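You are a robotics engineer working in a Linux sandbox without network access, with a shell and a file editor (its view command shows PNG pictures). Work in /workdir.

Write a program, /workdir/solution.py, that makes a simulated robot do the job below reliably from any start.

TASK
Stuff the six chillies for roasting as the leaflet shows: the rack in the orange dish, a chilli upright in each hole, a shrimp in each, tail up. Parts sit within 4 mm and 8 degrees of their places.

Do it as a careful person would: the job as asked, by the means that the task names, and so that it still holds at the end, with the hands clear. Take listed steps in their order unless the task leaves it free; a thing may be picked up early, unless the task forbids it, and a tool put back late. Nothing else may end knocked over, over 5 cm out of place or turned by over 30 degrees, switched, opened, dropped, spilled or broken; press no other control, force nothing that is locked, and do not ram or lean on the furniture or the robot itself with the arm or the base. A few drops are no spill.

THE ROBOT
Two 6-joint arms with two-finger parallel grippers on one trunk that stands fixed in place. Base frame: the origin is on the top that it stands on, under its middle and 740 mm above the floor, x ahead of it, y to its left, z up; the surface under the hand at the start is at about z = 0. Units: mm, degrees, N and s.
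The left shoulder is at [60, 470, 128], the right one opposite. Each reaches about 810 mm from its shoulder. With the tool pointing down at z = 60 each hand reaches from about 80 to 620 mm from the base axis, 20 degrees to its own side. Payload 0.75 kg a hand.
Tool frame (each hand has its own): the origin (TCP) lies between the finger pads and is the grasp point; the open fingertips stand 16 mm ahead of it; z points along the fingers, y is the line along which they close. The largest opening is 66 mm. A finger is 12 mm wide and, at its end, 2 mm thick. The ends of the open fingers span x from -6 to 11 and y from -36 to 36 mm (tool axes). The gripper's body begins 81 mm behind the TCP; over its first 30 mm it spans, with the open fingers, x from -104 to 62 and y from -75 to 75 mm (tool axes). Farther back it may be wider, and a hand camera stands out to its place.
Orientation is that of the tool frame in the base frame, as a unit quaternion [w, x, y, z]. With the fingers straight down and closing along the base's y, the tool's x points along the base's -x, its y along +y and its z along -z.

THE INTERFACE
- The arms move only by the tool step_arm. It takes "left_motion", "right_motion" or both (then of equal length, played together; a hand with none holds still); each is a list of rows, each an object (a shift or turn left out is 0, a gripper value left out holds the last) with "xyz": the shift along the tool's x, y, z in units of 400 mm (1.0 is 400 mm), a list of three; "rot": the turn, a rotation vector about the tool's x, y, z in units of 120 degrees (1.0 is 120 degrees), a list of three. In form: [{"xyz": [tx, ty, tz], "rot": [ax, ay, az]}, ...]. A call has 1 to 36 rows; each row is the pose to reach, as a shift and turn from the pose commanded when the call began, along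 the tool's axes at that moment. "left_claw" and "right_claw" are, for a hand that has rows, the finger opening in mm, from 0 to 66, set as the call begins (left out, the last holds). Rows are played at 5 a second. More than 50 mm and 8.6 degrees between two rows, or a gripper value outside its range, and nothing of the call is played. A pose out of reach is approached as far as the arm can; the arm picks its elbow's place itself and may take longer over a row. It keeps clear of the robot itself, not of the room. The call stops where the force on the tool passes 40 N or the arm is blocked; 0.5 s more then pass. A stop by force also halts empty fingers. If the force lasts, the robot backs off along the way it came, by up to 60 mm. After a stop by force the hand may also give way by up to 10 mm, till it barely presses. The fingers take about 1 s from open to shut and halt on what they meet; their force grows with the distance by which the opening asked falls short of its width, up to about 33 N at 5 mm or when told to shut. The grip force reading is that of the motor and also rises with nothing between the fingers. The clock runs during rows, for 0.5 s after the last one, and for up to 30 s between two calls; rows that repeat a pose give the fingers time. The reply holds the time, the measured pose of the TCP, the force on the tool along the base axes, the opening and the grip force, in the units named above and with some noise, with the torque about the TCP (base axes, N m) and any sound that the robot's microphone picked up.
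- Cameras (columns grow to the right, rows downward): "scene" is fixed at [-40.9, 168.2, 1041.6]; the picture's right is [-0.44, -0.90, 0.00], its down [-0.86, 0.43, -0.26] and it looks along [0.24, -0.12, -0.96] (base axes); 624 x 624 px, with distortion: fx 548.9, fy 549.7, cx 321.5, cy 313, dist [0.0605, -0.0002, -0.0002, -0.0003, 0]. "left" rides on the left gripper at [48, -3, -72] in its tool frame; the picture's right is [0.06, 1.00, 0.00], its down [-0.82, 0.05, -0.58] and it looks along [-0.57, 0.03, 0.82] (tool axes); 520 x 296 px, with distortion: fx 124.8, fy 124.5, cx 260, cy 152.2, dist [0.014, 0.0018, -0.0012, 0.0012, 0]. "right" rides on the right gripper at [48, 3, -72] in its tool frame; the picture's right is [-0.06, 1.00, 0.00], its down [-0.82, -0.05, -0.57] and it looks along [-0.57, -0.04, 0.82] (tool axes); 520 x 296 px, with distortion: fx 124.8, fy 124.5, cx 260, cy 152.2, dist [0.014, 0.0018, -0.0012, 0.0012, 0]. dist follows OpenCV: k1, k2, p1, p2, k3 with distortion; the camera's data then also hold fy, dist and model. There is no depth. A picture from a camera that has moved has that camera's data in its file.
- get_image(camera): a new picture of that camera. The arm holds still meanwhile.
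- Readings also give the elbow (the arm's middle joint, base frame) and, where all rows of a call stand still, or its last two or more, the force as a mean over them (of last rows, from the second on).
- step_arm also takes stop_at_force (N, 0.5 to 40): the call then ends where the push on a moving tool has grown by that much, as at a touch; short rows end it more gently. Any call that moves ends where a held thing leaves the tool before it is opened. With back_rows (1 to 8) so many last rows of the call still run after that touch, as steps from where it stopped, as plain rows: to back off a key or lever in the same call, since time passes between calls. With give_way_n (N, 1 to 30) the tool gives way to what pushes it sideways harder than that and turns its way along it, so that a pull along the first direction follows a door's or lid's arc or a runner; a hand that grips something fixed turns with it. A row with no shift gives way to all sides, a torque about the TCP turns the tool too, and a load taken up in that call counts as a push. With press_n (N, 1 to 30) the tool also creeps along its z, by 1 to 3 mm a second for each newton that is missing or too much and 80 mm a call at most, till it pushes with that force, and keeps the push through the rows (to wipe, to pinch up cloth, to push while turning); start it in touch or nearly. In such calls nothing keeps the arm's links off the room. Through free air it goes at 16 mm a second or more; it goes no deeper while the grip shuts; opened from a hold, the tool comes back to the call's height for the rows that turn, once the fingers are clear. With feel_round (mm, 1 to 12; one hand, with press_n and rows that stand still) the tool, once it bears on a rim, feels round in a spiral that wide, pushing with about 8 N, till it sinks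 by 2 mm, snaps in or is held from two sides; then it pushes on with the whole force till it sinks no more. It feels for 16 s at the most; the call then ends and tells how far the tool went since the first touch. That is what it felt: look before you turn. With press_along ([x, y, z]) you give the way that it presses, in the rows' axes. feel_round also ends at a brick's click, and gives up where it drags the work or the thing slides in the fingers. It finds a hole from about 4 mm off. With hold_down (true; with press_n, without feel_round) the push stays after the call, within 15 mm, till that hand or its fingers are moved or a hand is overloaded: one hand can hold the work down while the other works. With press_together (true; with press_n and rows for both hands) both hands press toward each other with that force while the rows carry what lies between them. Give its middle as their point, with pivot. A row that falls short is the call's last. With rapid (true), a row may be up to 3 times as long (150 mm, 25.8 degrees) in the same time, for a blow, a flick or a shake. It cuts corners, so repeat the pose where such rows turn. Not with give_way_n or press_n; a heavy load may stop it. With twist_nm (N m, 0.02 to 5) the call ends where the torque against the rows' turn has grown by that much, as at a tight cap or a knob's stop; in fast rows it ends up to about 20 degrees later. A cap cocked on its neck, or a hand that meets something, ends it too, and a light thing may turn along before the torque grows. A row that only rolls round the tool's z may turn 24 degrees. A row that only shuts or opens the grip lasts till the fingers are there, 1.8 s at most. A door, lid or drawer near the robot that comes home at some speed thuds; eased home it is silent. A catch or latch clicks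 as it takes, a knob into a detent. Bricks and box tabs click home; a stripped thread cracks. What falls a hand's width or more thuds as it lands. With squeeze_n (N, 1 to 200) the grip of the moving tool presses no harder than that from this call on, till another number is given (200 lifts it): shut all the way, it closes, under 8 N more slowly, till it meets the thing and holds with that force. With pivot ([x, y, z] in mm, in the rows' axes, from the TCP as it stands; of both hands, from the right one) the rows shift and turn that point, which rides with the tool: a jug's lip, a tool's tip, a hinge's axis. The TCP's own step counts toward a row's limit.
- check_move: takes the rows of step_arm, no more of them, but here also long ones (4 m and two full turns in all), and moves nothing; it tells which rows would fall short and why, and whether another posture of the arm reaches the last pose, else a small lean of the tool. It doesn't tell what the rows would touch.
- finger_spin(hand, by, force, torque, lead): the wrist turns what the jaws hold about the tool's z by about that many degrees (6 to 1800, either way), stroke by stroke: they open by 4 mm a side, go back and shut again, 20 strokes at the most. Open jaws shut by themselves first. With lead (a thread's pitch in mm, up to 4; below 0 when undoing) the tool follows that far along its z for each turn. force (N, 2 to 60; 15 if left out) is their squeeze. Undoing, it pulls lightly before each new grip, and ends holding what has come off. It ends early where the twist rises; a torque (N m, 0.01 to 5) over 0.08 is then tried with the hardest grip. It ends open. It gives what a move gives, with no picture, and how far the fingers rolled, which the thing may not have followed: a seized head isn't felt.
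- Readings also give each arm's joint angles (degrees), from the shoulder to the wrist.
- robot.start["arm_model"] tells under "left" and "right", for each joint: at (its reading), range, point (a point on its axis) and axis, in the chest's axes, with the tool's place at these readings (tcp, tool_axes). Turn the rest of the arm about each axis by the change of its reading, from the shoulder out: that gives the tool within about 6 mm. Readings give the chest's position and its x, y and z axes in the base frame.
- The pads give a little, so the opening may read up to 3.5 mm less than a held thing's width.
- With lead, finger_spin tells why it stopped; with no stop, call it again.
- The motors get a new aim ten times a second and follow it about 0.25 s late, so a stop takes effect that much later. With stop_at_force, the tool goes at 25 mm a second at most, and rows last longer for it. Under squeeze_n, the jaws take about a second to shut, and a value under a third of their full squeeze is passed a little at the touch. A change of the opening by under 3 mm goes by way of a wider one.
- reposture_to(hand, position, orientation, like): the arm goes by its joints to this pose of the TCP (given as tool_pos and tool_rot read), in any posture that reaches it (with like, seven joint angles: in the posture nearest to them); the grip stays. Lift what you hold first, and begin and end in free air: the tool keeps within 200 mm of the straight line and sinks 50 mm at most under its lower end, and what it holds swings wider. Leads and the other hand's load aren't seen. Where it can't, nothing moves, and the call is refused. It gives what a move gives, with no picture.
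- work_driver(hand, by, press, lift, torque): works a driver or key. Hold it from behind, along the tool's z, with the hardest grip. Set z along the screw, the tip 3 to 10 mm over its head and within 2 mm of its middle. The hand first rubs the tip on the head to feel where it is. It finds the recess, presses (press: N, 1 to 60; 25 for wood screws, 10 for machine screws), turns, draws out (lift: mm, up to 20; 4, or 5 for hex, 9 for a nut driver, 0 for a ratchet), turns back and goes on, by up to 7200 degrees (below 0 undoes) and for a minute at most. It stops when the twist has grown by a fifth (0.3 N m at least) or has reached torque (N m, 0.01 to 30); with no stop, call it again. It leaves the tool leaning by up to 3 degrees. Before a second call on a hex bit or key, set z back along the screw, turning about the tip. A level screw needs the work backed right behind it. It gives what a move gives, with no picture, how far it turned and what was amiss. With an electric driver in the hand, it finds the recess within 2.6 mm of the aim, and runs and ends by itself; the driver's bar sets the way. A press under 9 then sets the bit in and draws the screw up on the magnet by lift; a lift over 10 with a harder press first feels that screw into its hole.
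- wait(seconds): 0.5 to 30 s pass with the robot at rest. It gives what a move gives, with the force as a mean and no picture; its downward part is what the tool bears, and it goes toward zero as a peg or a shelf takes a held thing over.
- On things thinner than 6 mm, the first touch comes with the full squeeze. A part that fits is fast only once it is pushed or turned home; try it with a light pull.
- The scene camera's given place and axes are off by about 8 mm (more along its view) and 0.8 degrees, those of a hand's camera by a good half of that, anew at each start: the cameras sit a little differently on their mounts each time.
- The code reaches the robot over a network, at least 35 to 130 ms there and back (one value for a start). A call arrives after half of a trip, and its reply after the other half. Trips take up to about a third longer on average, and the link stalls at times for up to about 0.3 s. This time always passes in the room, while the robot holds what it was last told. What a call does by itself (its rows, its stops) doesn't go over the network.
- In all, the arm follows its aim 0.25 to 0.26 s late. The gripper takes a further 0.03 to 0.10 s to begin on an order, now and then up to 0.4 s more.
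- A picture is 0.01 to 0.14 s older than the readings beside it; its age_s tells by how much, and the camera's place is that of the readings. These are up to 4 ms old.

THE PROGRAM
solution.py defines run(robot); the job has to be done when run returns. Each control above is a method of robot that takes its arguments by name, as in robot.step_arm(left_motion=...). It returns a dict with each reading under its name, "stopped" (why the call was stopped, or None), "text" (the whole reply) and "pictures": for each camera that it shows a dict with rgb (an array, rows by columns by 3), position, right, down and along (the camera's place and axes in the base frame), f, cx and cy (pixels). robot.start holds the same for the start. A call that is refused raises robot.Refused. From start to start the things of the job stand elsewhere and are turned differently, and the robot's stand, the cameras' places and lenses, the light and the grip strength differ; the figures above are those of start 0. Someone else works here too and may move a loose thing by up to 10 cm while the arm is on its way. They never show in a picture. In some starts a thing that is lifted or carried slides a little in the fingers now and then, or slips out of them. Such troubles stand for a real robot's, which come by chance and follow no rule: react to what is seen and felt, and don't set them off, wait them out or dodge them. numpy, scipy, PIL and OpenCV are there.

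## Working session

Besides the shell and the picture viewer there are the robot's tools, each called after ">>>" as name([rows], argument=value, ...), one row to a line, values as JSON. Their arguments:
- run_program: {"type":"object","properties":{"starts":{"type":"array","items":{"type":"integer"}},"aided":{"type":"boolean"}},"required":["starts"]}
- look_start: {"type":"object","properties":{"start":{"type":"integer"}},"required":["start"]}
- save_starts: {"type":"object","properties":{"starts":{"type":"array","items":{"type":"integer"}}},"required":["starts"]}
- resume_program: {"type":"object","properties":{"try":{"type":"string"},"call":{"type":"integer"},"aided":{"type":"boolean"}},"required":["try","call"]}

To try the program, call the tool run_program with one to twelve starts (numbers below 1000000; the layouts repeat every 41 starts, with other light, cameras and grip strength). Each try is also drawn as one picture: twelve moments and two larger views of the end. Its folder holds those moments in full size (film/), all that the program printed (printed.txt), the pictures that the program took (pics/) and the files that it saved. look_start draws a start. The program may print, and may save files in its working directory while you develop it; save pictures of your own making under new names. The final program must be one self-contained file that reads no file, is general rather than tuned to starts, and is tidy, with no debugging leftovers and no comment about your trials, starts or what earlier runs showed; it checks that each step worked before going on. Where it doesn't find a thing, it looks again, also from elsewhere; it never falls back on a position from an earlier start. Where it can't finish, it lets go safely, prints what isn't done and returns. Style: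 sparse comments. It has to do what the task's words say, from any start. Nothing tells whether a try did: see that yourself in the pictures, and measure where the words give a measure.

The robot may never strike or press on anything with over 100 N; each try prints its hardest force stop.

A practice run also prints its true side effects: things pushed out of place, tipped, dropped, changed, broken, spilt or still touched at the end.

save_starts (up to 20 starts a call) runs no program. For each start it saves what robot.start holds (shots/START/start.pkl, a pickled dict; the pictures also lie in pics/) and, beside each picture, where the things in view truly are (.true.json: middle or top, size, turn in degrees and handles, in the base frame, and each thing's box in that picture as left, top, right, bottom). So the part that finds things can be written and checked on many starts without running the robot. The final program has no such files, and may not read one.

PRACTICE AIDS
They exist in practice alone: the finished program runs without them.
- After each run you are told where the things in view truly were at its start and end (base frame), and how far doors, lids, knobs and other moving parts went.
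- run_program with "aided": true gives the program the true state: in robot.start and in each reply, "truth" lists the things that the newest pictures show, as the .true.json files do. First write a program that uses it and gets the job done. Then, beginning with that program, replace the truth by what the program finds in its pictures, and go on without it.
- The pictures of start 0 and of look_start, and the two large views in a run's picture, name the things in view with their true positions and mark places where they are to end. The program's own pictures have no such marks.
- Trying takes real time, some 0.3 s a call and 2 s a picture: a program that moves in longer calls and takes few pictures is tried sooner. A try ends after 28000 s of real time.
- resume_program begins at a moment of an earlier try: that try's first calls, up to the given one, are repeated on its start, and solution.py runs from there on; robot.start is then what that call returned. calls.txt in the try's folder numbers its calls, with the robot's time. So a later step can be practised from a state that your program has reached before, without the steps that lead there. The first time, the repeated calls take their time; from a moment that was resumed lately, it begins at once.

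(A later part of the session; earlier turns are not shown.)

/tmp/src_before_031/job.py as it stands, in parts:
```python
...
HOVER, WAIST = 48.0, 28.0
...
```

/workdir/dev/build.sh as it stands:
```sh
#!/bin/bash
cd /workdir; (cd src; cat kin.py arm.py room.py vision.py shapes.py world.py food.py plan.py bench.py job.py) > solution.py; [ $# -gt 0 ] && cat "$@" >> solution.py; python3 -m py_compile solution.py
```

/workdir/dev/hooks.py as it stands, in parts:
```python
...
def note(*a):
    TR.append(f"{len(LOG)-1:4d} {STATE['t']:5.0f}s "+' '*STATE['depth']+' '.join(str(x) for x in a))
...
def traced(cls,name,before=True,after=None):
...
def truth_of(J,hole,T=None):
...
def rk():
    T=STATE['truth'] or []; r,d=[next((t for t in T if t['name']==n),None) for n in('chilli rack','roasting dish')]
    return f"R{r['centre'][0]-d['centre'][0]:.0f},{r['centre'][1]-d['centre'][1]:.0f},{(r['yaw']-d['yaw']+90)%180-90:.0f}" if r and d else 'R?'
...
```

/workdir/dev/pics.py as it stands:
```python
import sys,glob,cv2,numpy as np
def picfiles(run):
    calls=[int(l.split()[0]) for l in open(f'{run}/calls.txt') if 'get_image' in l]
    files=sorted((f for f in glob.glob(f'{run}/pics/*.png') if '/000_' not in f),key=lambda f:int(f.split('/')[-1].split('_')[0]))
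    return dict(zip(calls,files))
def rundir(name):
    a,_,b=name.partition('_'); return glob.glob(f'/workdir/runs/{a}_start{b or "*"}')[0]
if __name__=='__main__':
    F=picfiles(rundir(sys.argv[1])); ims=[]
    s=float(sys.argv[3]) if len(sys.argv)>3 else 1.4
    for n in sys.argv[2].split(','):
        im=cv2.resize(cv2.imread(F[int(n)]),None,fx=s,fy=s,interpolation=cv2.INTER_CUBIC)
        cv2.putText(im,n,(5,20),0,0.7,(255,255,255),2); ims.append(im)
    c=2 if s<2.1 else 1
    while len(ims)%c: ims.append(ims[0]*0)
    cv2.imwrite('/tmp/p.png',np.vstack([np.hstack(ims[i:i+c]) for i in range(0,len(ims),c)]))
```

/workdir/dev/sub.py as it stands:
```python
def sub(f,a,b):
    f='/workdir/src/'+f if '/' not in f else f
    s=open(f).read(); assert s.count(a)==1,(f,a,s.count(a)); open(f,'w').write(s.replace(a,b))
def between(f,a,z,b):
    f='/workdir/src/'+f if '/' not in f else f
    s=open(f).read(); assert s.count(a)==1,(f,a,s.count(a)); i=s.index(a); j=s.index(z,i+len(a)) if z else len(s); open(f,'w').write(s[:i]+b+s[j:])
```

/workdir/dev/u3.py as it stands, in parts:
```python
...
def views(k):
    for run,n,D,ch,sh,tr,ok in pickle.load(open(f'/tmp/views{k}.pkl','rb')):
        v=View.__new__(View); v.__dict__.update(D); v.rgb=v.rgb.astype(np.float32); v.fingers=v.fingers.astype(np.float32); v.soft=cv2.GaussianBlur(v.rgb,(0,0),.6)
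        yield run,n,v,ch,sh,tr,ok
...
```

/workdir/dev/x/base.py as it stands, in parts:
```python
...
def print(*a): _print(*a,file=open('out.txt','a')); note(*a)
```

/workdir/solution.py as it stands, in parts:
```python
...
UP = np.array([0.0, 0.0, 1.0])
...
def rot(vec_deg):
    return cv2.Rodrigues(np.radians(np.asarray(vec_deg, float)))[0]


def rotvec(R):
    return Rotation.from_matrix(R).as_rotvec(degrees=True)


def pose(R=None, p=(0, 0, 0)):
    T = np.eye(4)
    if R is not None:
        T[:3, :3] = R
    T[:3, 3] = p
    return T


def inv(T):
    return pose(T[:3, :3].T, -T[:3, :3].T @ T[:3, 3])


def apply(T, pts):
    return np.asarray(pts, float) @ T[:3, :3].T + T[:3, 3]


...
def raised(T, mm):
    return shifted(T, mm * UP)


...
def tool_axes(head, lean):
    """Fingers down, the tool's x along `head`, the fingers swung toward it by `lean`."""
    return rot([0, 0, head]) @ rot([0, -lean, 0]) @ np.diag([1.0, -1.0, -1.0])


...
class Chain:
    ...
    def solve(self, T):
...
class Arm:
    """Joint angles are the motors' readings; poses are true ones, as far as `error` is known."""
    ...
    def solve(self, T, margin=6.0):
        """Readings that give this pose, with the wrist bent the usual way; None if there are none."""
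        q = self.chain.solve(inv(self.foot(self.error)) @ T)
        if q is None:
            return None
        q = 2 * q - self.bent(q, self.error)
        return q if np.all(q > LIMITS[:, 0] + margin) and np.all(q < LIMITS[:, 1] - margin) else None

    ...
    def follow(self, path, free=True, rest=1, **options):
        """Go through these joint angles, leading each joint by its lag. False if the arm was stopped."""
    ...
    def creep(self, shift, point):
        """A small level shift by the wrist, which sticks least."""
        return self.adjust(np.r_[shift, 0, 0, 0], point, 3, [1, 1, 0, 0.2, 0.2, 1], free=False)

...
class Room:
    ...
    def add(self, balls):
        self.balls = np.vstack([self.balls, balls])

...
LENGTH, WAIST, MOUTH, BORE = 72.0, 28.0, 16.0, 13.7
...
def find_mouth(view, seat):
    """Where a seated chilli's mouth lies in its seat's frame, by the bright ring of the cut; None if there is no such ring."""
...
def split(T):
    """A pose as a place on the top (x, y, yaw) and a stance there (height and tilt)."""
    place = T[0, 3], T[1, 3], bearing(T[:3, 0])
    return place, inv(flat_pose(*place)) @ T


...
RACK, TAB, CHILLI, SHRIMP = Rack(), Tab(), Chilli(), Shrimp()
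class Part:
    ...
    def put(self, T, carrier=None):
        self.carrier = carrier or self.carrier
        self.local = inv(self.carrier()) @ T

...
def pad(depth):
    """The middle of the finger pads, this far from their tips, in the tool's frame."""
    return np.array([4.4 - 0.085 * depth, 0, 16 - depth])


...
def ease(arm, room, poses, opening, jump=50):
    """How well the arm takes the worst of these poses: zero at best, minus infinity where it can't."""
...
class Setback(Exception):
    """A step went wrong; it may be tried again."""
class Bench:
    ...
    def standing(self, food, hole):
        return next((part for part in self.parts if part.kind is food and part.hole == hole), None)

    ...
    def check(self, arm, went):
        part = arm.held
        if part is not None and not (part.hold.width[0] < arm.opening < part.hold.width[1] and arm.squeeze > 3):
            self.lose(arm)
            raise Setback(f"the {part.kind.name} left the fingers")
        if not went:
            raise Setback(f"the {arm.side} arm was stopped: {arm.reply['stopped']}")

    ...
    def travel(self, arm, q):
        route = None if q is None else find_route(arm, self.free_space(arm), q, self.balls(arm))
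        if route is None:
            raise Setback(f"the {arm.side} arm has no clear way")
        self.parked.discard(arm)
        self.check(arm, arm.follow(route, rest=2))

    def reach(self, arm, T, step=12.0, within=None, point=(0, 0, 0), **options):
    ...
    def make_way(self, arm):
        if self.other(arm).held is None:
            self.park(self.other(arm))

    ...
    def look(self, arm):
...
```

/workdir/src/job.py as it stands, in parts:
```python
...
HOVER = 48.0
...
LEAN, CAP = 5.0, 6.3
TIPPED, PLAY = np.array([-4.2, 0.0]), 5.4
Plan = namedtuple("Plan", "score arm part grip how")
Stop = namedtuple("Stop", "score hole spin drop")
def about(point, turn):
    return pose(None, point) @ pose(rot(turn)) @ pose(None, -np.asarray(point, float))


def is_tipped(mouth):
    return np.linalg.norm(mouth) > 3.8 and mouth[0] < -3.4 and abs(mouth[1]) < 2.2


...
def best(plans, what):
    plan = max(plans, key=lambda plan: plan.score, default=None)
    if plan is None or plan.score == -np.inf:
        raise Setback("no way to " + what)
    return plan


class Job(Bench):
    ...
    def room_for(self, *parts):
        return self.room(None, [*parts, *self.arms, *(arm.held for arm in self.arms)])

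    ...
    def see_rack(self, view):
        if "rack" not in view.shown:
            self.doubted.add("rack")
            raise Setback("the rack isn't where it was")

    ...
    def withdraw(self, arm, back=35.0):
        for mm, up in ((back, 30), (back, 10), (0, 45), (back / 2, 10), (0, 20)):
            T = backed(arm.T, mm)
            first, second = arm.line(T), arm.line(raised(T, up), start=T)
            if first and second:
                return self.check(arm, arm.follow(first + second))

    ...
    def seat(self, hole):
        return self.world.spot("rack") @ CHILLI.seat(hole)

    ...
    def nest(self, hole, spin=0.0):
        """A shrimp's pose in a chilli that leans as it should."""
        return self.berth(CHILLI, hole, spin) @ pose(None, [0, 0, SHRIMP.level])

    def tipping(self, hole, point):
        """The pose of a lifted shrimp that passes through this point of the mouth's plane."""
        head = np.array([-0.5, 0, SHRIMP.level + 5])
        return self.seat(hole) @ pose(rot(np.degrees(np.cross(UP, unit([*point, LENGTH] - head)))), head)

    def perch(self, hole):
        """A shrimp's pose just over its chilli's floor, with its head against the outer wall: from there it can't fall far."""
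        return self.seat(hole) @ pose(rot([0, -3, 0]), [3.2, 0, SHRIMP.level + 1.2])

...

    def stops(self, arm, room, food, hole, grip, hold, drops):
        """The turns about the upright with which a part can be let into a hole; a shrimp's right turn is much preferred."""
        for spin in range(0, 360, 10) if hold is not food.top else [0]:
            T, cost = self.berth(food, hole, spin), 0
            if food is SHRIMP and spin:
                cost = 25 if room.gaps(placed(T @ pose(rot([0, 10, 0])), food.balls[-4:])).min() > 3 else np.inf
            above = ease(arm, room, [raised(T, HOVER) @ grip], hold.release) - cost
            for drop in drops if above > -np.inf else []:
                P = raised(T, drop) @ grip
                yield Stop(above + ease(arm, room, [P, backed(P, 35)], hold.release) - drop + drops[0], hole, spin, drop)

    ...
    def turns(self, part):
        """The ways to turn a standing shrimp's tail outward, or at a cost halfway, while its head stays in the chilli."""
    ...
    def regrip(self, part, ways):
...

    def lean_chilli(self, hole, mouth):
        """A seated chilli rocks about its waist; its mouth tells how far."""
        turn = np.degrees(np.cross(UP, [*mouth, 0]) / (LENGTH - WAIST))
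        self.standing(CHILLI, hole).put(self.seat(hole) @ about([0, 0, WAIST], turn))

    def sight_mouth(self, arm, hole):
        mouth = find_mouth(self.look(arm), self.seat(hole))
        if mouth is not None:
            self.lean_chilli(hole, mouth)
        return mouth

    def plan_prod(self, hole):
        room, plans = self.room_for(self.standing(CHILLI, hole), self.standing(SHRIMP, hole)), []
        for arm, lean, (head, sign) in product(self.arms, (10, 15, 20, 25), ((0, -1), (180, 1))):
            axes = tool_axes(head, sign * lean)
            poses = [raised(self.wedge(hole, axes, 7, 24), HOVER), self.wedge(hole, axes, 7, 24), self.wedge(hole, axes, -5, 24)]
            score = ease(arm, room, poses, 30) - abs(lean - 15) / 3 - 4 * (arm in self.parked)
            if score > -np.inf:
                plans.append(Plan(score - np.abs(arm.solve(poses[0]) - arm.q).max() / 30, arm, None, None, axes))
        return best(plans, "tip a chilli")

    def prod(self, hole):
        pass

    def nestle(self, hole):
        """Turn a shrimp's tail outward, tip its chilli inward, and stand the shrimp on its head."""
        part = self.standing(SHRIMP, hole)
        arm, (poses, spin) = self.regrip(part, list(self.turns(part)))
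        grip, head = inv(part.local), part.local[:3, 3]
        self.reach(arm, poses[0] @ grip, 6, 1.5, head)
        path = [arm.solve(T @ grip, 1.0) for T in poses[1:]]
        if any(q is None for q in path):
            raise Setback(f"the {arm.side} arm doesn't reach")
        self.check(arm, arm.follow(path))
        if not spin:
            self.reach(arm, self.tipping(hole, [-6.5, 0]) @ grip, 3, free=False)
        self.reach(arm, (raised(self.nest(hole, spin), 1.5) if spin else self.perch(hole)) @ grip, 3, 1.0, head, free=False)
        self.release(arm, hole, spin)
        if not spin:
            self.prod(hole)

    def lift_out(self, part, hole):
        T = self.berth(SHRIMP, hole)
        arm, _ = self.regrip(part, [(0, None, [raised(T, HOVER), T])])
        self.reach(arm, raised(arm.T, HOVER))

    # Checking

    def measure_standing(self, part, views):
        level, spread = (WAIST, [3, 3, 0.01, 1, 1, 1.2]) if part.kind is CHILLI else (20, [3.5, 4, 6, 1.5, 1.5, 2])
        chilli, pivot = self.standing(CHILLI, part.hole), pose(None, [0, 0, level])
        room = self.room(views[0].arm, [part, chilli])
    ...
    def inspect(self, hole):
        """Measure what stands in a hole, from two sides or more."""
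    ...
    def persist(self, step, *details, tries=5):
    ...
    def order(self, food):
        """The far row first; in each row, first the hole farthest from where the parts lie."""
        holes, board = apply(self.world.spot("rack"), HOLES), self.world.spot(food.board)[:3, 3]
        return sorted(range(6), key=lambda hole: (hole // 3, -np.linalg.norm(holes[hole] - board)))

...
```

```bash
cd /workdir; cat src/plan.py; grep -n "def tip_chilli" -B2 -A60 /tmp/src_031/job.py | cut -d- -f2-
```

```text
# ---------------------------------------------------------------- planning

def pad(depth):
    """The middle of the finger pads, this far from their tips, in the tool's frame."""
    return np.array([4.4 - 0.085 * depth, 0, 16 - depth])


def tool_at(axes, point, depth):
    return pose(axes, point - axes @ pad(depth))


def side_grips(hold, T, leans):
    """Poses of the tool, in a lying part's frame, with the fingers leaning toward its lower end."""
    H = T @ hold.frame
    across = hold.aside * unit(np.cross(UP, H[:3, 2]))
    return {(way, side, lean): inv(T) @ tool_at(tool_axes(bearing(-way * H[:3, 2]), way * lean), H[:3, 3] + side * across, hold.depth)
            for way in (1, -1) for side in ((1, -1) if hold.aside else (0,)) for lean in leans}


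def top_grips(hold):
    """Leans and poses of the tool, in a standing part's frame."""
    return [(lean, tool_at(tool_axes(head, lean), hold.frame[:3, 3], hold.depth)) for head in (0, 180) for lean in hold.leans]


def backed(T, mm):
    return shifted(T, -mm * T[:3, 2])


def clearance(arm, room, q, balls):
    return room.gaps(arm_balls(arm, q, balls)).min()


def strain(q):
    """Zero in easy postures, growing toward a straight wrist, a straight elbow and the joints' ends."""
    near = [35 - q[4], q[4] - 108, 45 - q[2], abs(q[3]) - 120, abs(q[5]) - 150]
    return float((np.maximum(near, 0) ** 2).sum() / 60)


def ease(arm, room, poses, opening, jump=50):
    """How well the arm takes the worst of these poses: zero at best, minus infinity where it can't."""
    worst, balls, last = 0.0, hand_balls(opening), None
    for T in poses:
        q = arm.solve(T)
        if q is None or (last is not None and np.abs(q - last).max() > jump):
            return -np.inf
        gaps = room.gaps(arm_balls(arm, q, balls))
        fingers, body = gaps[:FINGERS].min(), gaps[FINGERS:].min()
        if fingers < 1 or body < 4:
            return -np.inf
        worst, last = min(worst, 2 * min(fingers - 5, 0) + min(body - 15, 0) - strain(q)), q
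    return worst


STRIDE = np.array([9, 9, 8, 4, 4, 2.0])  # roughly the hand's travel in mm for a degree of each joint


def grown_route(seeds, is_clear, rounds=300):
    """Grow two random trees toward each other; each node is kept as the way to it from its root."""
    rng, trees = np.random.default_rng(0), [list(ways) for ways in seeds]
    ends = [tree[0][0] for tree in trees]
    low = np.maximum(np.min(ends, axis=0) - 40, [-170, -95, 25, -170, 20, -170])
    high = np.minimum(np.max(ends, axis=0) + 40, [170, 60, 165, 170, 120, 170])

    def extend(tree, target, steps):
        way = min(tree, key=lambda way: np.abs(way[-1] - target) @ STRIDE)
        for _ in range(steps):
            share = min(1, 120 / (np.abs(target - way[-1]) @ STRIDE + 1e-9))
            q = way[-1] + share * (target - way[-1])
            if not is_clear(way[-1], q):
                break
            way = way + [q]
            tree.append(way)
            if share == 1:
                return way, True
        return way, False

    for k in range(rounds):
        one, _ = extend(trees[k % 2], rng.uniform(low, high), 3)
        other, met = extend(trees[1 - k % 2], one[-1], 30)
        if met:
            route = other + one[-2::-1] if k % 2 else one + other[-2::-1]
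            kept = [0]
            while kept[-1] < len(route) - 1:
                later = range(len(route) - 1, kept[-1], -1)
                kept.append(next((i for i in later if is_clear(route[kept[-1]], route[i])), kept[-1] + 1))
            return [route[i] for i in kept]
    return None


def find_route(arm, room, goal, balls):
    """Joint angles to pass on the way to `goal`; None if no way is clear."""
    start = arm.q
    ends = [(arm.chain.forward(q)[:3, 3], clearance(arm, room, q, balls) - 2) for q in (start, goal)]

    def lifted(q, by):
        higher = arm.solve(shifted(arm.tool(q), by * UP), 2.0)
        return q if higher is None else higher

    def leg_is_clear(need, a, b):
        """Near its ends a route makes do with the room that they have, and it dips no lower than they lie."""
        n = int(np.ceil(np.abs(b - a) @ STRIDE / 25))
        for i in range(n):
            q = a + (b - a) * (i + 0.5) / n
            here = arm.chain.forward(q)[:3, 3]
            wanted = min(need, *(free + 0.2 * np.linalg.norm(here - end) for end, free in ends))
            if here[2] < min(100, *(end[2] - 5 for end, _ in ends)) or clearance(arm, room, q, balls) < wanted:
                return False
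        return True

    routes = [[start, goal]]
    for by in (30, 70, 120):
        a, b = lifted(start, by), lifted(goal, by)
        routes += [[start, lifted((start + goal) / 2, by), goal], [start, a, b, goal], [start, a, lifted((a + b) / 2, by), b, goal]]
    for need in (20, 10):
        is_clear = partial(leg_is_clear, need)
        route = next((route for route in routes if all(map(is_clear, route, route[1:]))), None)
        if route is None:
            seeds = [[[q]] + [[q, lifted(q, by)] for by in (30, 70) if is_clear(q, lifted(q, by))] for q in (start, goal)]
            route = grown_route(seeds, is_clear)
        if route is not None:
            return route[1:]
    return None


def gaze(arm, room, balls, target, distance, head, toward=0.0, slant=0.0, tip=0.0):
    """Joint angles that put `target` high in the picture, or `tip` degrees lower, as near to the wish as the arm allows."""
    away = unit((target - arm.chain.shoulder) * [1, 1, 0])
    wish = np.tan(np.radians(slant)) * heading(toward) - UP
    options = [(2 * abs(out) + 2 * abs(1 - scale) + abs(turn) / 60, out, scale, turn)
               for out in (0, 0.2, -0.2, 0.4, -0.4, 0.7, 1.0) for scale in (1, 0.85, 1.15, 0.7, 1.4) for turn in (0, 30, -30, 60, -60, 180)]
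    for _, out, scale, turn in sorted(options):
        z = unit(wish + out * away)
        y = unit(np.cross(z, heading(head + turn)))
        R = np.c_[np.cross(y, z), y, z] @ rot([0, tip, 0])
        q = arm.solve(pose(R, target - scale * distance * z - R @ [56, 0, -72]), 8.0)
        if q is not None and strain(q) < 3 and clearance(arm, room, q, balls) > 25:
            return q
    return None
        return mouth

471:    def tip_chilli(self, arm, hole):
        """Push a chilli's mouth inward with its shrimp's back, in small steps: a push past CAP would slide the rack."""
        local, back = arm.held.local, apply(arm.held.local, [0, 0, 33])
        mouth = self.sight_mouth(arm, hole)
        if mouth is not None and is_tipped(mouth):
            return
        way = np.array([-1.0, 0]) if mouth is None else unit(TIPPED - mouth - [1, 0])
        self.reach(arm, self.tipping(hole, TIPPED + (PLAY - 2.2) * way) @ inv(local), 2, free=False)
        gone = 0.0
        while gone < 5:
            mouth = self.sight_mouth(arm, hole)
            if mouth is None or is_tipped(mouth):
                return
            way = unit(TIPPED - mouth - [1, 0])
            aside = TIPPED + PLAY * way - apply(inv(self.seat(hole)) @ arm.T, back)[:2]
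            step = np.clip(0.5 * way @ (TIPPED - mouth), 0.5, 1.2)
            shift = step * way + np.clip(0.5 * (aside - way * (way @ aside)), -1, 1)
            self.check(arm, arm.creep(self.seat(hole)[:3, :2] @ shift, back))
            gone += max(step, 0.7)

    def nestle(self, hole):
        """Turn a shrimp's tail outward, tip its chilli inward, and stand the shrimp on its head."""
        part = self.standing(SHRIMP, hole)
        arm, (poses, spin) = self.regrip(part, list(self.turns(part)))
        grip, head = inv(part.local), part.local[:3, 3]
        self.reach(arm, poses[0] @ grip, 6, 1.5, head)
        path = [arm.solve(T @ grip, 1.0) for T in poses[1:]]
        if any(q is None for q in path):
            raise Setback(f"the {arm.side} arm doesn't reach")
        self.check(arm, arm.follow(path))
        if not spin:
            self.reach(arm, raised(self.nest(hole), 5) @ grip, 3, 1.5, head)
            self.tip_chilli(arm, hole)
        T = self.nest(hole, spin) if spin else self.perch(hole)
        self.reach(arm, raised(T, 3) @ grip, 3, 1.3, head)
        self.reach(arm, raised(T, 0.6) @ grip, 2, 1.0, head, free=False)
        self.release(arm, hole, spin)

    def lift_out(self, part, hole):
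        T = self.berth(SHRIMP, hole)
        arm, _ = self.regrip(part, [(0, None, [raised(T, HOVER), T])])
        self.reach(arm, raised(arm.T, HOVER))

    # Checking

    def measure_standing(self, part, views):
        level, spread = (WAIST, [3, 3, 0.01, 1, 1, 1.2]) if part.kind is CHILLI else (20, [3.5, 4, 6, 1.5, 1.5, 2])
        chilli, pivot = self.standing(CHILLI, part.hole), pose(None, [0, 0, level])
        room = self.room(views[0].arm, [part, chilli])

        def hides(eye, pts):
            return room.hides(eye, pts) | (part is not chilli and walled_in(*(apply(inv(chilli.T), p) for p in (eye, pts))))

        guesses, fits = [(part.T, 1), (part.T, 2.5)], []
        if part.kind is SHRIMP:
            upright = raised(self.berth(SHRIMP, part.hole, self.spin(part)), 1.5)
            guesses += [(upright @ pose(rot(11 * heading(way))), 1.3) for way in range(0, 360, 45)]
            guesses += [(upright @ pose(rot([0, 0, spin]) @ rot([0, 7, 0])), 2) for spin in range(30, 360, 30)]
        for T, wide in guesses:
            for search, scale in ((True, wide), (False, 1.5), (False, 1.5)):
                found = fit(part.kind, T, T @ pivot, scale * np.array(spread), [(view, hides) for view in views], search)
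```

```bash
cd /workdir; ls start0/pics runs | head -120 | tr '\n' ' '; echo; ls runs/033_start20; ls v | tail -40 | tr '\n' ' '
```

```text
runs: 003_start12 004_start12 005_start0 005_start3 005_start38 005_start9 006_start0 006_start3 007_start0 008_start38 009_start38 010_start38 011_start38 012_start38 013_start38 014_start1 014_start14 014_start15 014_start18 014_start22 014_start29 014_start30 014_start31 014_start5 014_start7 015_start3 016_start2 017_start2 018_start2 019_start3 020_start17 020_start2 020_start3 020_start5 021_start17 021_start2 021_start3 021_start47 021_start49 021_start5 021_start51 021_start52 022_start17 023_start2 023_start3 023_start47 023_start49 023_start5 023_start52 024_start2 024_start3 024_start47 024_start52 024_start7 024_start9 025_start1 025_start3 025_start47 025_start52 025_start7 025_start9 026_start1 026_start3 026_start47 026_start52 026_start7 026_start9 027_start10 027_start11 027_start13 027_start4 027_start6 027_start8 028_start0 029_start10 029_start13 029_start4 030_start4 031_start10 031_start4 032_start16 032_start19 032_start20 032_start21 033_start19 033_start20 033_start23 033_start24  start0/pics: 000_left.json 000_left.png 000_right.json 000_right.png 000_scene.json 000_scene.png 
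calls.txt
film
film.png
log.pkl
marks.pkl
pics
printed.txt
snaps.pkl
solution.py
trace.txt
005_start0.png 005_start3.png 005_start38.png 005_start9.png a.png b.png ba0.txt ba38.txt ba9.txt c.png 
```

View /workdir/start0/pics/000_scene.png

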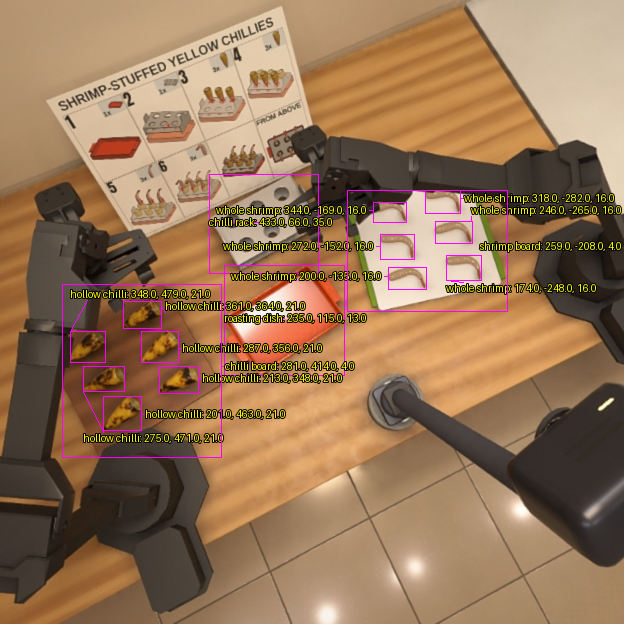

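```bash
cd /workdir; cat dev/audit4.py; cat dev/sub.py; cat dev/snap.py; grep '#prod' runs/033_start23/trace.txt | head -30 | cut -c1-190
```

```text
# accuracy of an audit from few pictures
exec(open('/workdir/dev/snap.py').read())
import re,time
exec(_h[_h.index('def truth_of'):_h.index('def est(')]); STATE={}
def nums(s):
    m=re.search(r'C t(\d+) z(\d+) \| S t(\d+) spin(\S+) out(\S+) sd(\S+) z(\d+)',s); return m and [float(x) for x in m.groups()]
res={}
for name in sys.argv[1:]:
    L,S,F=loaded(name); audits=[]; cur=None
    for l in open(rundir(name)+'/trace.txt'):
        w=l.split()
        if len(w)<3 or not w[0].isdigit(): continue
        if w[2]=='audit': cur={}; audits.append(cur)
        elif w[2] in('fill','nestle','set_right'): cur=None
        elif cur is not None and w[2]=='inspect': h=int(w[3]); cur[h]=[]
        elif cur is not None and w[2]=='look': cur[h].append(int(w[0]))
    for A in audits:
        if len(A)<6 or min(map(len,A.values()))<2: continue
        sets={'own':None,'mid4':A[1][:2]+A[4][:2],'mid2':A[1][:2],'cross':[A[0][0],A[2][1],A[3][1],A[5][0]]}
        for key,calls in sets.items():
            J,_=restore(name,A[0][0]); t0=time.process_time()
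            for h in range(6):
                cs=calls or A[h][:2]
                parts=[J.standing(f,h) for f in(CHILLI,SHRIMP)]
                if None in parts: continue
                vs=[view_at(J,name,c) for c in cs]
                J.world.keep(S[cs[-1]]['x'].copy(),S[cs[-1]]['P'].astype(float))
                m=[J.update_standing(p,vs) for p in parts]
                a=nums(truth_of(None,h,L[cs[-1]][2]['truth']))
                if not a: continue
                (sw,ow,sp),sh=J.posture(parts[1]); c=J.posture(parts[0])[0]
                res.setdefault(key,[]).append([sh[0]-a[4],sh[1]*(-1 if h<3 else 1)-a[5],sh[2]+69.9-a[6],sp-a[3],np.hypot(sw,ow)-a[2],(np.hypot(*c[:2])-a[0]) if a[6]>=71 else np.nan,m[1],m[1]<0.11])
            res.setdefault('t'+key,[]).append([time.process_time()-t0])
np.set_printoptions(precision=2,suppress=True,linewidth=200)
for k,v in res.items(): v=np.array(v); print(k,len(v),np.nanmean(v,0),np.nanstd(v,0))
def sub(f,a,b):
    f='/workdir/src/'+f if '/' not in f else f
    s=open(f).read(); assert s.count(a)==1,(f,a,s.count(a)); open(f,'w').write(s.replace(a,b))
def between(f,a,z,b):
    f='/workdir/src/'+f if '/' not in f else f
    s=open(f).read(); assert s.count(a)==1,(f,a,s.count(a)); i=s.index(a); j=s.index(z,i+len(a)) if z else len(s); open(f,'w').write(s[:i]+b+s[j:])
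import os; os.environ['PARTS']='kin arm room vision shapes world food plan bench job'
exec(open('/workdir/dev/lib2.py').read()); cv2.setNumThreads(1)
from pics import picfiles,rundir
from functools import lru_cache
@lru_cache(4)
def loaded(name):
    d=rundir(name); return pickle.load(open(d+'/log.pkl','rb')),pickle.load(open(d+'/snaps.pkl','rb')),picfiles(d)
_h=open('/workdir/dev/hooks.py').read(); exec(_h[_h.index('def load_state'):_h.index('def snap(')])
def restore(name,call):
    """The Job as it stood right after this look, and the view."""
    L,S,F=loaded(name); J=Job(Fake(L[0][2])); load_state(J,S[call])
    return J,view_at(J,name,call)
def view_at(J,name,call):
    L,S,F=loaded(name); side,q,C,shown=S[call]['view']; arm=next(a for a in J.arms if a.side==side)
    keep=arm.q,arm.opening; arm.q,arm.opening=S[call]['arms'][J.arms.index(arm)][:2]
    v=View(arm,dict(L[call][2]['pictures'][side],rgb=cv2.imread(F[call])[...,::-1])); v.C,v.shown=C,shown; arm.q,arm.opening=keep
    J.views[arm]=v
    return v
def overlay(view,kind,T,s=3,col=(255,0,0),im=None):
    im=big(view,s) if im is None else im
    e,_=kind.outline(apply(inv(T),view.C[:3,3])); return dots(im,view.pixels(apply(T,e[:,0])),s,col)
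 355   638s    #prod W24f2 down 3 R-1,0,0  C t0 z40 | S t4 spin1 out5.0 sd1.0 z69 || [0.9 1.2] corner [16.8 -0.5 62.3] o 23.8 f 0.1 cam-1
 357   640s    #prod W24f2 push 3 R-1,0,0  C t2 z40 | S t3 spin2 out3.0 sd1.0 z70 || [-1.7  1.3] corner [10.4  0.7 61.9] o 23.8 f 0.0 cam-1
 359   642s    #prod W24f2 shut 3 R0,-1,0  C t5 z40 | S t5 spin4 out-3.0 sd3.0 z71 || [-4.4  1.3] corner [11.   1.8 61.9] o 14.1 f 0.1 cam-1
 360   644s    #prod W24f2 wait 3 R0,-1,0  C t5 z40 | S t5 spin4 out-3.0 sd3.0 z71 || None corner [10.9  1.9 62. ] o 14.1 f 0.0 cam-1
 362   646s    #prod W24f2 open 3 R0,-1,0  C t5 z40 | S t5 spin4 out-2.0 sd3.0 z71 || [-4.3  1.4] corner [10.2  1.4 61.9] o 29.7 f 0.0 cam-1
 415   741s    #prod G46f1 down 4 R0,-1,0  C t0 z40 | S t1 spin1 out4.0 sd-1.0 z70 || [0.7 0.1] corner [-6.2  0.6 63.7] o 45.7 f 0.1 cam-1
 417   745s    #prod G46f1 shut 4 R0,-1,0  C t0 z40 | S t2 spin1 out4.0 sd-0.0 z69 || [0.5 0.8] corner [-6.3  0.6 63.6] o 33.6 f 2.0 cam-1
 419   746s    #prod G46f1 push 4 R1,-1,0  C t5 z40 | S t3 spin1 out0.0 sd-0.0 z71 || [-3.4  0.3] corner [-9.3  0.8 63.6] o 33.6 f 2.5 cam-1
 421   749s    #prod G46f1 open 4 R1,-1,0  C t4 z40 | S t4 spin1 out0.0 sd-0.0 z71 || [-2.6 -0.1] corner [-9.3  0.2 63.6] o 46.1 f 0.0 cam-1
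 467   829s    #prod W20f2 down 5 R1,-1,0  C t1 z40 | S t2 spin1 out4.0 sd1.0 z70 || [0.6 1. ] corner [18.9  0.7 63.4] o 19.5 f 0.0 cam+1
 469   831s    #prod W20f2 push 5 R1,-1,0  C t4 z40 | S t4 spin1 out0.0 sd1.0 z71 || [-3.4  0.7] corner [11.7  0.1 62.3] o 19.5 f 0.0 cam+1
 471   833s    #prod W20f2 shut 5 R2,-1,0  C t6 z40 | S t6 spin-3 out-3.0 sd-1.0 z72 || [-7.7 -4.4] corner [11.7 -0.2 61.9] o 12.9 f 0.4 cam+1
 472   835s    #prod W20f2 wait 5 R2,-1,0  C t6 z40 | S t6 spin-3 out-3.0 sd-1.0 z72 || None corner [11.6 -0.4 61.8] o 12.9 f 0.5 cam+1
 474   837s    #prod W20f2 open 5 R2,-1,0  C t6 z40 | S t6 spin-3 out-3.0 sd-1.0 z72 || [-4.3 -1.1] corner [11.6 -0.3 62. ] o 29.3 f 0.1 cam+1
 502   886s   #prod W24f5 down 0 R2,-1,0  C t3 z40 | S t7 spin2 out6.0 sd0.0 z68 || [ 2.  -0.6] corner [16.8  0.2 62.7] o 23.8 f 0.1 cam+1
 504   888s   #prod W24f5 push 0 R2,-1,1  C t4 z40 | S t2 spin-2 out1.0 sd0.8 z70 || [-3.6  0.1] corner [10.6  0.3 62.4] o 23.9 f 0.3 cam+1
 506   890s   #prod W24f5 shut 0 R0,-2,1  C t7 z40 | S t7 spin-4 out-3.0 sd1.8 z72 || [-7.3 -4.8] corner [13.4 -0.2 63.6] o 13.5 f 0.7 cam+1
 507   892s   #prod W24f5 wait 0 R0,-2,1  C t7 z40 | S t7 spin-4 out-4.0 sd1.7 z72 || None corner [13.4 -0.2 63.9] o 13.4 f 0.3 cam+1
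 509   894s   #prod W24f5 open 0 R0,-2,1  C t6 z40 | S t6 spin-4 out-3.0 sd1.8 z72 || [-4.6 -0.6] corner [12.  -1.2 63.8] o 30.3 f 0.0 cam+1
 541   947s   #prod G46f2 down 5 R0,-2,1  C t0 z40 | S t3 spin1 out5.0 sd-0.9 z69 || [1.8 0.1] corner [-6.5  0.8 62.2] o 46.4 f 0.0 cam-1
 543   951s   #prod G46f2 shut 5 R0,-2,1  C t0 z40 | S t3 spin0 out5.0 sd-0.9 z69 || [1.6 0. ] corner [-6.8 -0.  58.3] o 34.0 f 2.2 cam-1
 545   952s   #prod G46f2 push 5 R0,-2,1  C t0 z43 | S t2 spin0 out1.0 sd-0.8 z72 || [-2.1  0.9] corner [-10.5   0.4  61.6] o 34.0 f 2.5 cam-1
 547   954s   #prod G46f2 open 5 R0,-2,1  C t4 z40 | S t11 spin-1 out7.0 sd-1.9 z67 || [ 3.4 -0. ] corner [-11.    1.3  61.7] o 46.1 f 0.1 cam-1
 578  1014s   #prod W21f1 down 2 R0,-2,1  C t1 z40 | S t4 spin1 out5.0 sd-1.1 z69 || [ 1.1 -0.1] corner [18.6 -1.2 61.9] o 20.9 f 0.2 cam-1
 580  1015s   #prod W21f1 push 2 R0,-2,1  C t4 z40 | S t4 spin2 out1.0 sd1.8 z71 || [-3.7 -1.9] corner [11.5 -1.8 62.2] o 20.9 f 0.5 cam-1
 582  1019s   #prod W21f1 shut 2 R-2,-2,0  C t6 z40 | S t6 spin-3 out-4.0 sd2.0 z72 || [-5.2 -0.6] corner [13.4 -0.3 63.4] o 11.9 f 0.1 cam-1
 583  1021s   #prod W21f1 wait 2 R-2,-2,0  C t6 z40 | S t6 spin-3 out-4.0 sd2.0 z72 || None corner [13.4  0.  64. ] o 11.8 f 0.2 cam-1
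 585  1022s   #prod W21f1 open 2 R-2,-2,0  C t6 z40 | S t6 spin-3 out-4.0 sd2.0 z72 || [-5.  -0.6] corner [14.2  1.  63.8] o 29.9 f 0.0 cam-1
 620  1092s   #prod W21f4 down 3 R-2,-2,0  C t2 z40 | S t8 spin-2 out6.0 sd-0.0 z68 || [0.6 0.6] corner [18.   0.5 64. ] o 20.7 f 0.1 cam+1
 622  1093s   #prod W21f4 push 3 R-2,-2,0  C t3 z40 | S t5 spin-2 out3.0 sd1.0 z69 || [-3.6  1.3] corner [12.1  0.8 63.6] o 20.7 f 0.3 cam+1
```

```bash
cd /workdir; for s in 19 20 23 24; do grep '#prod W' runs/033_start$s/trace.txt | grep -E 'down|push|shut' | awk '{$1="";$2="";$3="";print}' | sed -e 's/corner//' -e 's/ z40//' -e 's/  */ /g' | awk '{ if ($2=="down") printf "\n%s h%s:",$1,$3; n=index($0,"C t"); m=index($0,"||"); a=substr($0,n,m-n); gsub(/spin[-0-9]* /,"",a); gsub(/\.[0-9]/,"",a); gsub(/ \| /," ",a); printf " %s", a; if($2=="shut") printf " o%s %s", $(NF-3), $NF; else printf ">" }'; done
```

```text
W24f2 h3: C t2 S t2 out2 sd2 z70 > C t3 S t3 out-0 sd2 z71 > C t6 S t6 out-2 sd0 z72  o14.4 cam-1
W20f2 h0: C t10 S t24 out7 sd6 z62 > C t5 S t18 out5 sd2 z64 > C t6 S t18 out5 sd0 z64  o18.3 cam+1
W24f5 h5: C t1 S t8 out5 sd-0 z68 > C t3 S t4 out0 sd0 z69 > C t6 S t1 out0 sd-0 z70  o15.0 cam-1
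W21f1 h3: C t2 S t6 out6 sd-0 z68 > C t3 S t3 out1 sd0 z70 > C t5 S t6 out-0 sd3 z70  o16.3 cam+1
W21f4 h1: C t0 S t8 out4 sd0 z68 > C t5 S t4 out0 sd1 z69 > C t6 S t4 out0 sd1 z69  o11.7 cam+1
W24f2 h4: C t1 S t7 out5 sd-0 z68 > C t4 S t4 out1 sd0 z69 > C t6 S t5 out-0 sd1 z71  o14.6 cam+1
W20f2 h5: C t3 S t9 out6 sd-0 z67 > C t2 S t6 out3 sd0 z69 > C t4 S t6 out0 sd2 z69  o12.1 cam-1
W24f5 h2: C t2 S t9 out6 sd2 z67 > C t5 S t2 out0 sd2 z70 > C t5 S t3 out0 sd2 z70  o14.3 cam+1
W21f1 h1: C t1 S t10 out5 sd2 z67 > C t5 S t4 out0 sd1 z69 > C t7 S t7 out-5 sd2 z72  o12.3 cam+1
W21f4 h4: C t3 S t3 out0 sd1 z71 > C t4 S t4 out0 sd2 z71 > C t6 S t6 out-3 sd2 z72  o12.8 cam+1
W24f2 h0: C t1 S t8 out5 sd0 z68 > C t6 S t1 out-0 sd-0 z70 > C t7 S t7 out-4 sd1 z72  o13.8 cam+1
W20f2 h2: C t3 S t3 out1 sd2 z71 > C t4 S t4 out-0 sd2 z71 > C t6 S t6 out-2 sd2 z72  o12.7 cam-1
W24f5 h3: C t0 S t7 out6 sd-1 z68 > C t3 S t3 out2 sd-0 z70 > C t6 S t6 out-2 sd-0 z72  o14.2 cam+1
W24f2 h3: C t0 S t3 out5 sd0 z69 > C t4 S t3 out0 sd1 z71 > C t7 S t7 out-3 sd-1 z72  o14.6 cam-1
W20f2 h5: C t0 S t7 out5 sd-2 z68 > C t4 S t4 out1 sd-2 z69 > C t6 S t4 out0 sd-3 z70  o12.1 cam+1
W24f5 h0: C t2 S t6 out7 sd-0 z68 > C t3 S t2 out2 sd-0 z70 > C t7 S t7 out-2 sd-0 z72  o14.4 cam+1
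W21f1 h4: C t1 S t8 out6 sd0 z68 > C t3 S t5 out2 sd0 z69 > C t6 S t6 out-3 sd-0 z72  o11.7 cam+1
W21f4 h0: C t1 S t9 out4 sd5 z67 > C t5 S t5 out0 sd4 z69 > C t6 S t3 out-4 sd2 z71  o16.5 cam-1
W24f2 h5: C t6 S t20 out5 sd0 z64 > C t0 S t14 out-0 sd1 z66 > C t7 S t8 out-1 sd1 z69  o14.9 cam-1
W24f5 h4: C t5 S t5 out-0 sd0 z71 > C t5 S t5 out-1 sd0 z72 > C t6 S t6 out-1 sd4 z72  o14.0 cam-1
W21f1 h2: C t5 S t4 out0 sd0 z71 > C t5 S t4 out0 sd0 z71 > C t6 S t6 out-0 sd0 z72  o10.9 cam-1
W21f4 h3: C t6 S t6 out-1 sd-1 z72 > C t7 S t7 out-2 sd-1 z72 > C t6 S t6 out-2 sd0 z72  o11.5 cam-1
W24f2 h4: C t1 S t8 out5 sd-2 z68 > C t5 S t3 out1 sd-1 z70 > C t5 S t4 out1 sd-0 z69  o24.2 cam-1
W24f2 h3: C t0 S t4 out5 sd1 z69 > C t2 S t3 out3 sd1 z70 > C t5 S t5 out-3 sd3 z71  o14.1 cam-1
W20f2 h5: C t1 S t2 out4 sd1 z70 > C t4 S t4 out0 sd1 z71 > C t6 S t6 out-3 sd-1 z72  o12.9 cam+1
W24f5 h0: C t3 S t7 out6 sd0 z68 > C t4 S t2 out1 sd0 z70 > C t7 S t7 out-3 sd1 z72  o13.5 cam+1
W21f1 h2: C t1 S t4 out5 sd-1 z69 > C t4 S t4 out1 sd1 z71 > C t6 S t6 out-4 sd2 z72  o11.9 cam-1
W21f4 h3: C t2 S t8 out6 sd-0 z68 > C t3 S t5 out3 sd1 z69 > C t5 S t5 out0 sd1 z70  o11.8 cam+1
W24f2 h1: C t2 S t6 out6 sd2 z68 > C t5 S t6 out1 sd-0 z70 > C t7 S t7 out-4 sd1 z72  o13.7 cam+1
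W20f2 h0: C t1 S t8 out6 sd1 z68 > C t3 S t4 out2 sd1 z69 > C t6 S t6 out-4 sd0 z72  o12.1 cam-1
W24f5 h5: C t2 S t10 out6 sd-1 z67 > C t2 S t6 out2 sd-1 z69 > C t6 S t3 out1 sd-1 z70  o18.4 cam-1
W21f1 h3: C t2 S t6 out6 sd1 z68 > C t2 S t3 out2 sd1 z69 > C t5 S t6 out1 sd3 z70  o11.5 cam-1
W21f4 h1: C t3 S t6 out6 sd2 z68 > C t4 S t4 out-1 sd1 z71 > C t7 S t7 out-3 sd1 z72  o11.6 cam+1
W24f2 h4: C t4 S t11 out7 sd1 z67 > C t1 S t7 out2 sd1 z68 > C t5 S t5 out-3 sd2 z72  o14.7 cam-1
W20f2 h5: C t1 S t8 out6 sd1 z68 > C t2 S t5 out3 sd3 z69 > C t4 S t5 out3 sd3 z69  o12.5 cam-1
W24f5 h2: C t4 S t10 out6 sd3 z67 > C t2 S t5 out3 sd3 z69 > C t6 S t6 out-3 sd2 z72  o14.9 cam-1
W24f2 h3: C t1 S t4 out4 sd-0 z69 > C t2 S t2 out2 sd1 z70 > C t4 S t4 out-1 sd2 z71  o20.6 cam-1
W20f2 h0: C t1 S t9 out5 sd2 z67 > C t4 S t4 out1 sd1 z69 > C t7 S t7 out-4 sd1 z72  o12.2 cam+1
W24f5 h5: C t1 S t5 out4 sd0 z69 > C t5 S t5 out-1 sd3 z71 > C t5 S t5 out-1 sd1 z72  o14.9 cam+1
W21f1 h3: C t3 S t3 out1 sd1 z71 > C t5 S t5 out-0 sd2 z71 > C t5 S t5 out-0 sd4 z71  o14.3 cam+1
W21f4 h1: C t0 S t8 out5 sd0 z68 > C t3 S t5 out1 sd-0 z69 > C t7 S t2 out-0 sd-0 z70  o12.5 cam+1
W24f2 h4: C t2 S t9 out6 sd2 z67 > C t2 S t5 out3 sd3 z69 > C t6 S t6 out-3 sd1 z72  o16.6 cam+1
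W20f2 h5: C t1 S t7 out5 sd-0 z68 > C t3 S t4 out2 sd2 z69 > C t3 S t4 out2 sd3 z69  o20.0 cam+1
W24f5 h2: C t2 S t6 out6 sd0 z68 > C t2 S t3 out1 sd0 z70 > C t6 S t6 out-4 sd1 z72  o15.2 cam+1
W21f1 h1: C t0 S t5 out6 sd0 z68 > C t3 S t2 out1 sd-0 z70 > C t7 S t7 out-4 sd-0 z72  o15.1 cam+1
W21f4 h4: C t1 S t5 out5 sd2 z69 > C t4 S t1 out0 sd1 z70 > C t6 S t6 out-4 sd1 z72  o11.6 cam+1
W24f2 h0: C t2 S t9 out6 sd2 z67 > C t4 S t4 out1 sd2 z69 > C t7 S t2 out-0 sd3 z70  o13.6 cam+1
W20f2 h2: C t2 S t9 out5 sd0 z67 > C t2 S t5 out0 sd1 z69 > C t7 S t7 out-4 sd0 z72  o12.8 cam+1
W24f5 h3: C t4 S t4 out0 sd-0 z71 > C t4 S t4 out-0 sd-1 z71 > C t5 S t5 out-1 sd-0 z72  o13.9 cam-1
```

```bash
cd /workdir; cp -r src /tmp/src_033; cat > /tmp/e.py <<'EOF'
exec(open('/workdir/dev/sub.py').read())
between('job.py','    def perch(self, hole):','    def stops(','''    def perch(self, hole, mouth, head):
        """A shrimp's pose just over the floor of a chilli whose mouth lies here, with its head this far outward."""
        return self.seat(hole) @ pose(rot(rocking(mouth)), [head, 0, SHRIMP.level + 1])

    def wedge(self, hole, axes, mouth):
        """The tool's pose with the fingers astride the tail, and their tips against a chilli whose mouth lies here."""
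        return self.seat(hole) @ pose(axes, [*LEVER * mouth + [across(ASTRIDE / 2), 0], WEDGE_LEVEL] - axes @ corner(axes))

''')
sub('job.py','''def is_tipped(mouth):
    return np.linalg.norm(mouth) > 3.8 and mouth[0] < -3.4 and abs(mouth[1]) < 2.2
''','''def rocking(mouth):
    """A seated chilli rocks about its waist; its mouth tells how far."""
    return np.degrees(np.cross(UP, [*mouth, 0]) / (LENGTH - WAIST))


def across(leg):
    """The other leg of a right triangle on the chilli's radius at the fingertips."""
    return np.sqrt(max(16.7 ** 2 - leg ** 2, 0))


def corner(axes):
    """The fingertips' edge that faces the chilli."""
    return pad(0) - [5.1 * np.sign(axes[0, 0]), 0, 0]
''')
sub('job.py','''TIPPED, PLAY = np.array([-4.2, 0.0]), 5.4
''','''ASTRIDE, WEDGE_LEVEL = 22.0, 63.0
LEVER = (WEDGE_LEVEL - WAIST) / (LENGTH - WAIST)
''')
between('job.py','    def lean_chilli(self','    def sight_mouth','''    def lean_chilli(self, hole, mouth):
        self.standing(CHILLI, hole).put(self.seat(hole) @ about([0, 0, WAIST], rocking(mouth)))

''')
between('job.py','    def plan_prod(self','    def lift_out','''    def plan_prod(self, hole):
        room, plans = self.room_for(self.standing(CHILLI, hole), self.standing(SHRIMP, hole)), []
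        for arm, lean, (head, sign) in product(self.arms, (10, 15, 20, 25), ((0, -1), (180, 1))):
            axes = tool_axes(head, sign * lean)
            outer, inner = (self.wedge(hole, axes, np.array([x, 0])) for x in (7, -4))
            score = ease(arm, room, [raised(outer, HOVER), outer, inner], 30) - abs(lean - 15) / 3 - 4 * (arm in self.parked)
            if score > -np.inf:
                plans.append(Plan(score - np.abs(arm.solve(outer) - arm.q).max() / 30, arm, None, None, axes))
        return best(plans, "tip a chilli")

    def prod(self, hole, goal):
        """Tip a chilli till its mouth is at `goal`. The last bit is wedged by closing the fingers, which move more finely than the arm."""
        _, arm, _, _, axes = self.plan_prod(hole)
        self.make_way(arm)
        self.travel(arm, arm.solve(raised(self.wedge(hole, axes, goal), HOVER), 1.0))
        self.see_rack(self.look(arm))
        mouth = find_mouth(self.views[arm], self.seat(hole))
        start = np.array([(5 if mouth is None else max(mouth[0], goal[0])) + 2.5, goal[1]])
        self.unchecked.add(hole)
        arm.grip(ASTRIDE, rows=1)
        self.reach(arm, self.wedge(hole, axes, start), 10, 1.0, corner(axes))
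        self.reach(arm, self.wedge(hole, axes, goal + [1.5, 0]), 2, free=False)
        aim = goal[0] + 0.6
        for _ in range(4):
            opening = 2 * across(apply(inv(self.seat(hole)) @ arm.T, corner(axes))[0] - LEVER * aim)
            if opening < arm.opening - 1:
                arm.grip(max(opening, 14), 8, rows=1)
            arm.grip(30, rows=1)
            mouth = self.sight_mouth(arm, hole)
            if mouth is None or mouth[0] < goal[0] + 0.3 or opening < 14:
                break
            aim -= 0.9 * min(mouth[0] - goal[0], 1)
        self.withdraw(arm, 15)

    def tip_chilli(self, arm, hole):
        """Push a chilli's mouth inward with the back of its lifted shrimp; gives where the mouth then is."""
        local = arm.held.local
        self.reach(arm, raised(self.nest(hole), 5) @ inv(local), 3, 1.5, local[:3, 3])
        self.reach(arm, self.tipping(hole, [-7.6, 0]) @ inv(local), 2, free=False)
        for steps_left in (2, 1, 0):
            mouth = self.sight_mouth(arm, hole)
            if mouth is None or mouth[0] < -3.0 or not steps_left:
                return np.array([-3.0, 0]) if mouth is None else mouth
            shift = [max(0.5 * (-4.2 - mouth[0]), -1.2), np.clip(-0.4 * mouth[1], -0.8, 0.8)]
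            self.check(arm, arm.creep(self.seat(hole)[:3, :2] @ shift, apply(local, [0, 0, 33])))

    def nestle(self, hole):
        """Turn a shrimp's tail outward, tip its chilli inward, and stand the shrimp on its head."""
        part = self.standing(SHRIMP, hole)
        arm, (poses, spin) = self.regrip(part, list(self.turns(part)))
        grip, head = inv(part.local), part.local[:3, 3]
        self.reach(arm, poses[0] @ grip, 6, 1.5, head)
        path = [arm.solve(T @ grip, 1.0) for T in poses[1:]]
        if any(q is None for q in path):
            raise Setback(f"the {arm.side} arm doesn't reach")
        self.check(arm, arm.follow(path))
        T = raised(self.nest(hole, spin), 1.5) if spin else self.stand_up(arm, hole)
        self.reach(arm, raised(T, 2.5) @ grip, 3, 1.0, head)
        self.reach(arm, T @ grip, 2, 0.9, head, free=False)
        self.release(arm, hole, spin)

    def stand_up(self, arm, hole):
        return self.perch(hole, self.tip_chilli(arm, hole) * [1, 0], 1.0)

''')
EOF
python3 /tmp/e.py
cat > dev/exp_prod2.py <<'EOF'

# ---- nestle/prod experiment 2
COUNT=[0]; CUR={}
def tl(J,hole): return rk()+' '+truth_of(J,hole,LOG[-1][2].get('truth'))
def stand_up(J,arm,hole):
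    v=CUR['v']; local=arm.held.local
    if v=='A': return J.perch(hole,J.tip_chilli(arm,hole)*[1,0],1.0)
    if v=='B': return J.perch(hole,J.tip_chilli(arm,hole)*[1,0],2.2)
    if v=='C': return J.perch(hole,np.array([0.0,0]),2.5)
    if v=='D':
        J.reach(arm,J.tipping(hole,[-7.6,0])@inv(local),2,free=False)
        return J.perch(hole,np.array([-2.0,0]),2.0)
Job.stand_up=stand_up
_rel=Job.release
def release(J,arm,hole,spin=0.0):
    p=arm.held
    if p.kind is SHRIMP and CUR.get('on'):
        R=inv(J.seat(hole))@p.T; note('#pre',CUR['v'],hole,tl(J,hole),'||',R[:3,3],rotvec(R[:3,:3]))
    _rel(J,arm,hole,spin)
    if p.kind is SHRIMP and CUR.get('on'): note('#rel',CUR['v'],hole,tl(J,hole))
Job.release=release
_sm=Job.sight_mouth
def sight_mouth(J,arm,hole):
    m=_sm(J,arm,hole)
    if arm.held is None:
        R=inv(J.seat(hole))@arm.T; c=apply(R,corner(R[:3,:3])); w=CUR.get('w',22)
        note('#stroke',CUR['v'],hole,tl(J,hole),'||',m,'corner',c,'w',w,'pred %.1f'%((c[0]-across(w/2))/LEVER),arm.side,'cam%+d'%np.sign(R[0,0]))
    else: note('#tip',CUR['v'],hole,tl(J,hole),'||',m)
    return m
Job.sight_mouth=sight_mouth
_grip=Arm.grip
def grip(A,opening,*a,**k):
    r=_grip(A,opening,*a,**k)
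    if opening!=30: CUR['w']=r
    return r
Arm.grip=grip
traced(Job,'prod')
def work(self):
    CUR['v']='D'
    self.persist(self.survey, tries=2)
    for food in (CHILLI, SHRIMP): self.persist(self.search, food)
    self.persist(self.seat_rack, 2.5)
    for hole in self.order(CHILLI): self.persist(self.fill, CHILLI, hole)
    self.persist(self.seat_rack, 1.4, tries=2)
    for hole in self.order(SHRIMP): self.persist(self.fill, SHRIMP, hole)
    CUR['on']=1; COUNT[0]=int(self.robot.start['right_tool_pos'][0]*10)
    for turn in range(3):
        for hole in (0,5,2,3,1,4):
            def one():
                if self.standing(SHRIMP,hole) is None: return
                CUR['v']='ABCD'[COUNT[0]%4]; COUNT[0]+=1
                self.inspect(hole); self.nestle(hole); self.prod(hole,np.array([-3.9,0])); self.inspect(hole)
            if len(LOG)<1150: self.persist(one,tries=1)
        COUNT[0]+=1
    return []
Job.work=work
EOF
dev/build.sh dev/hooks.py dev/exp_prod2.py; python3 -c "
import ast,sys
print(len(open('/workdir/solution.py').read().split('\n')))"; grep -n "TIPPED\|PLAY\|is_tipped" src/*.py
```

```text
2638
```

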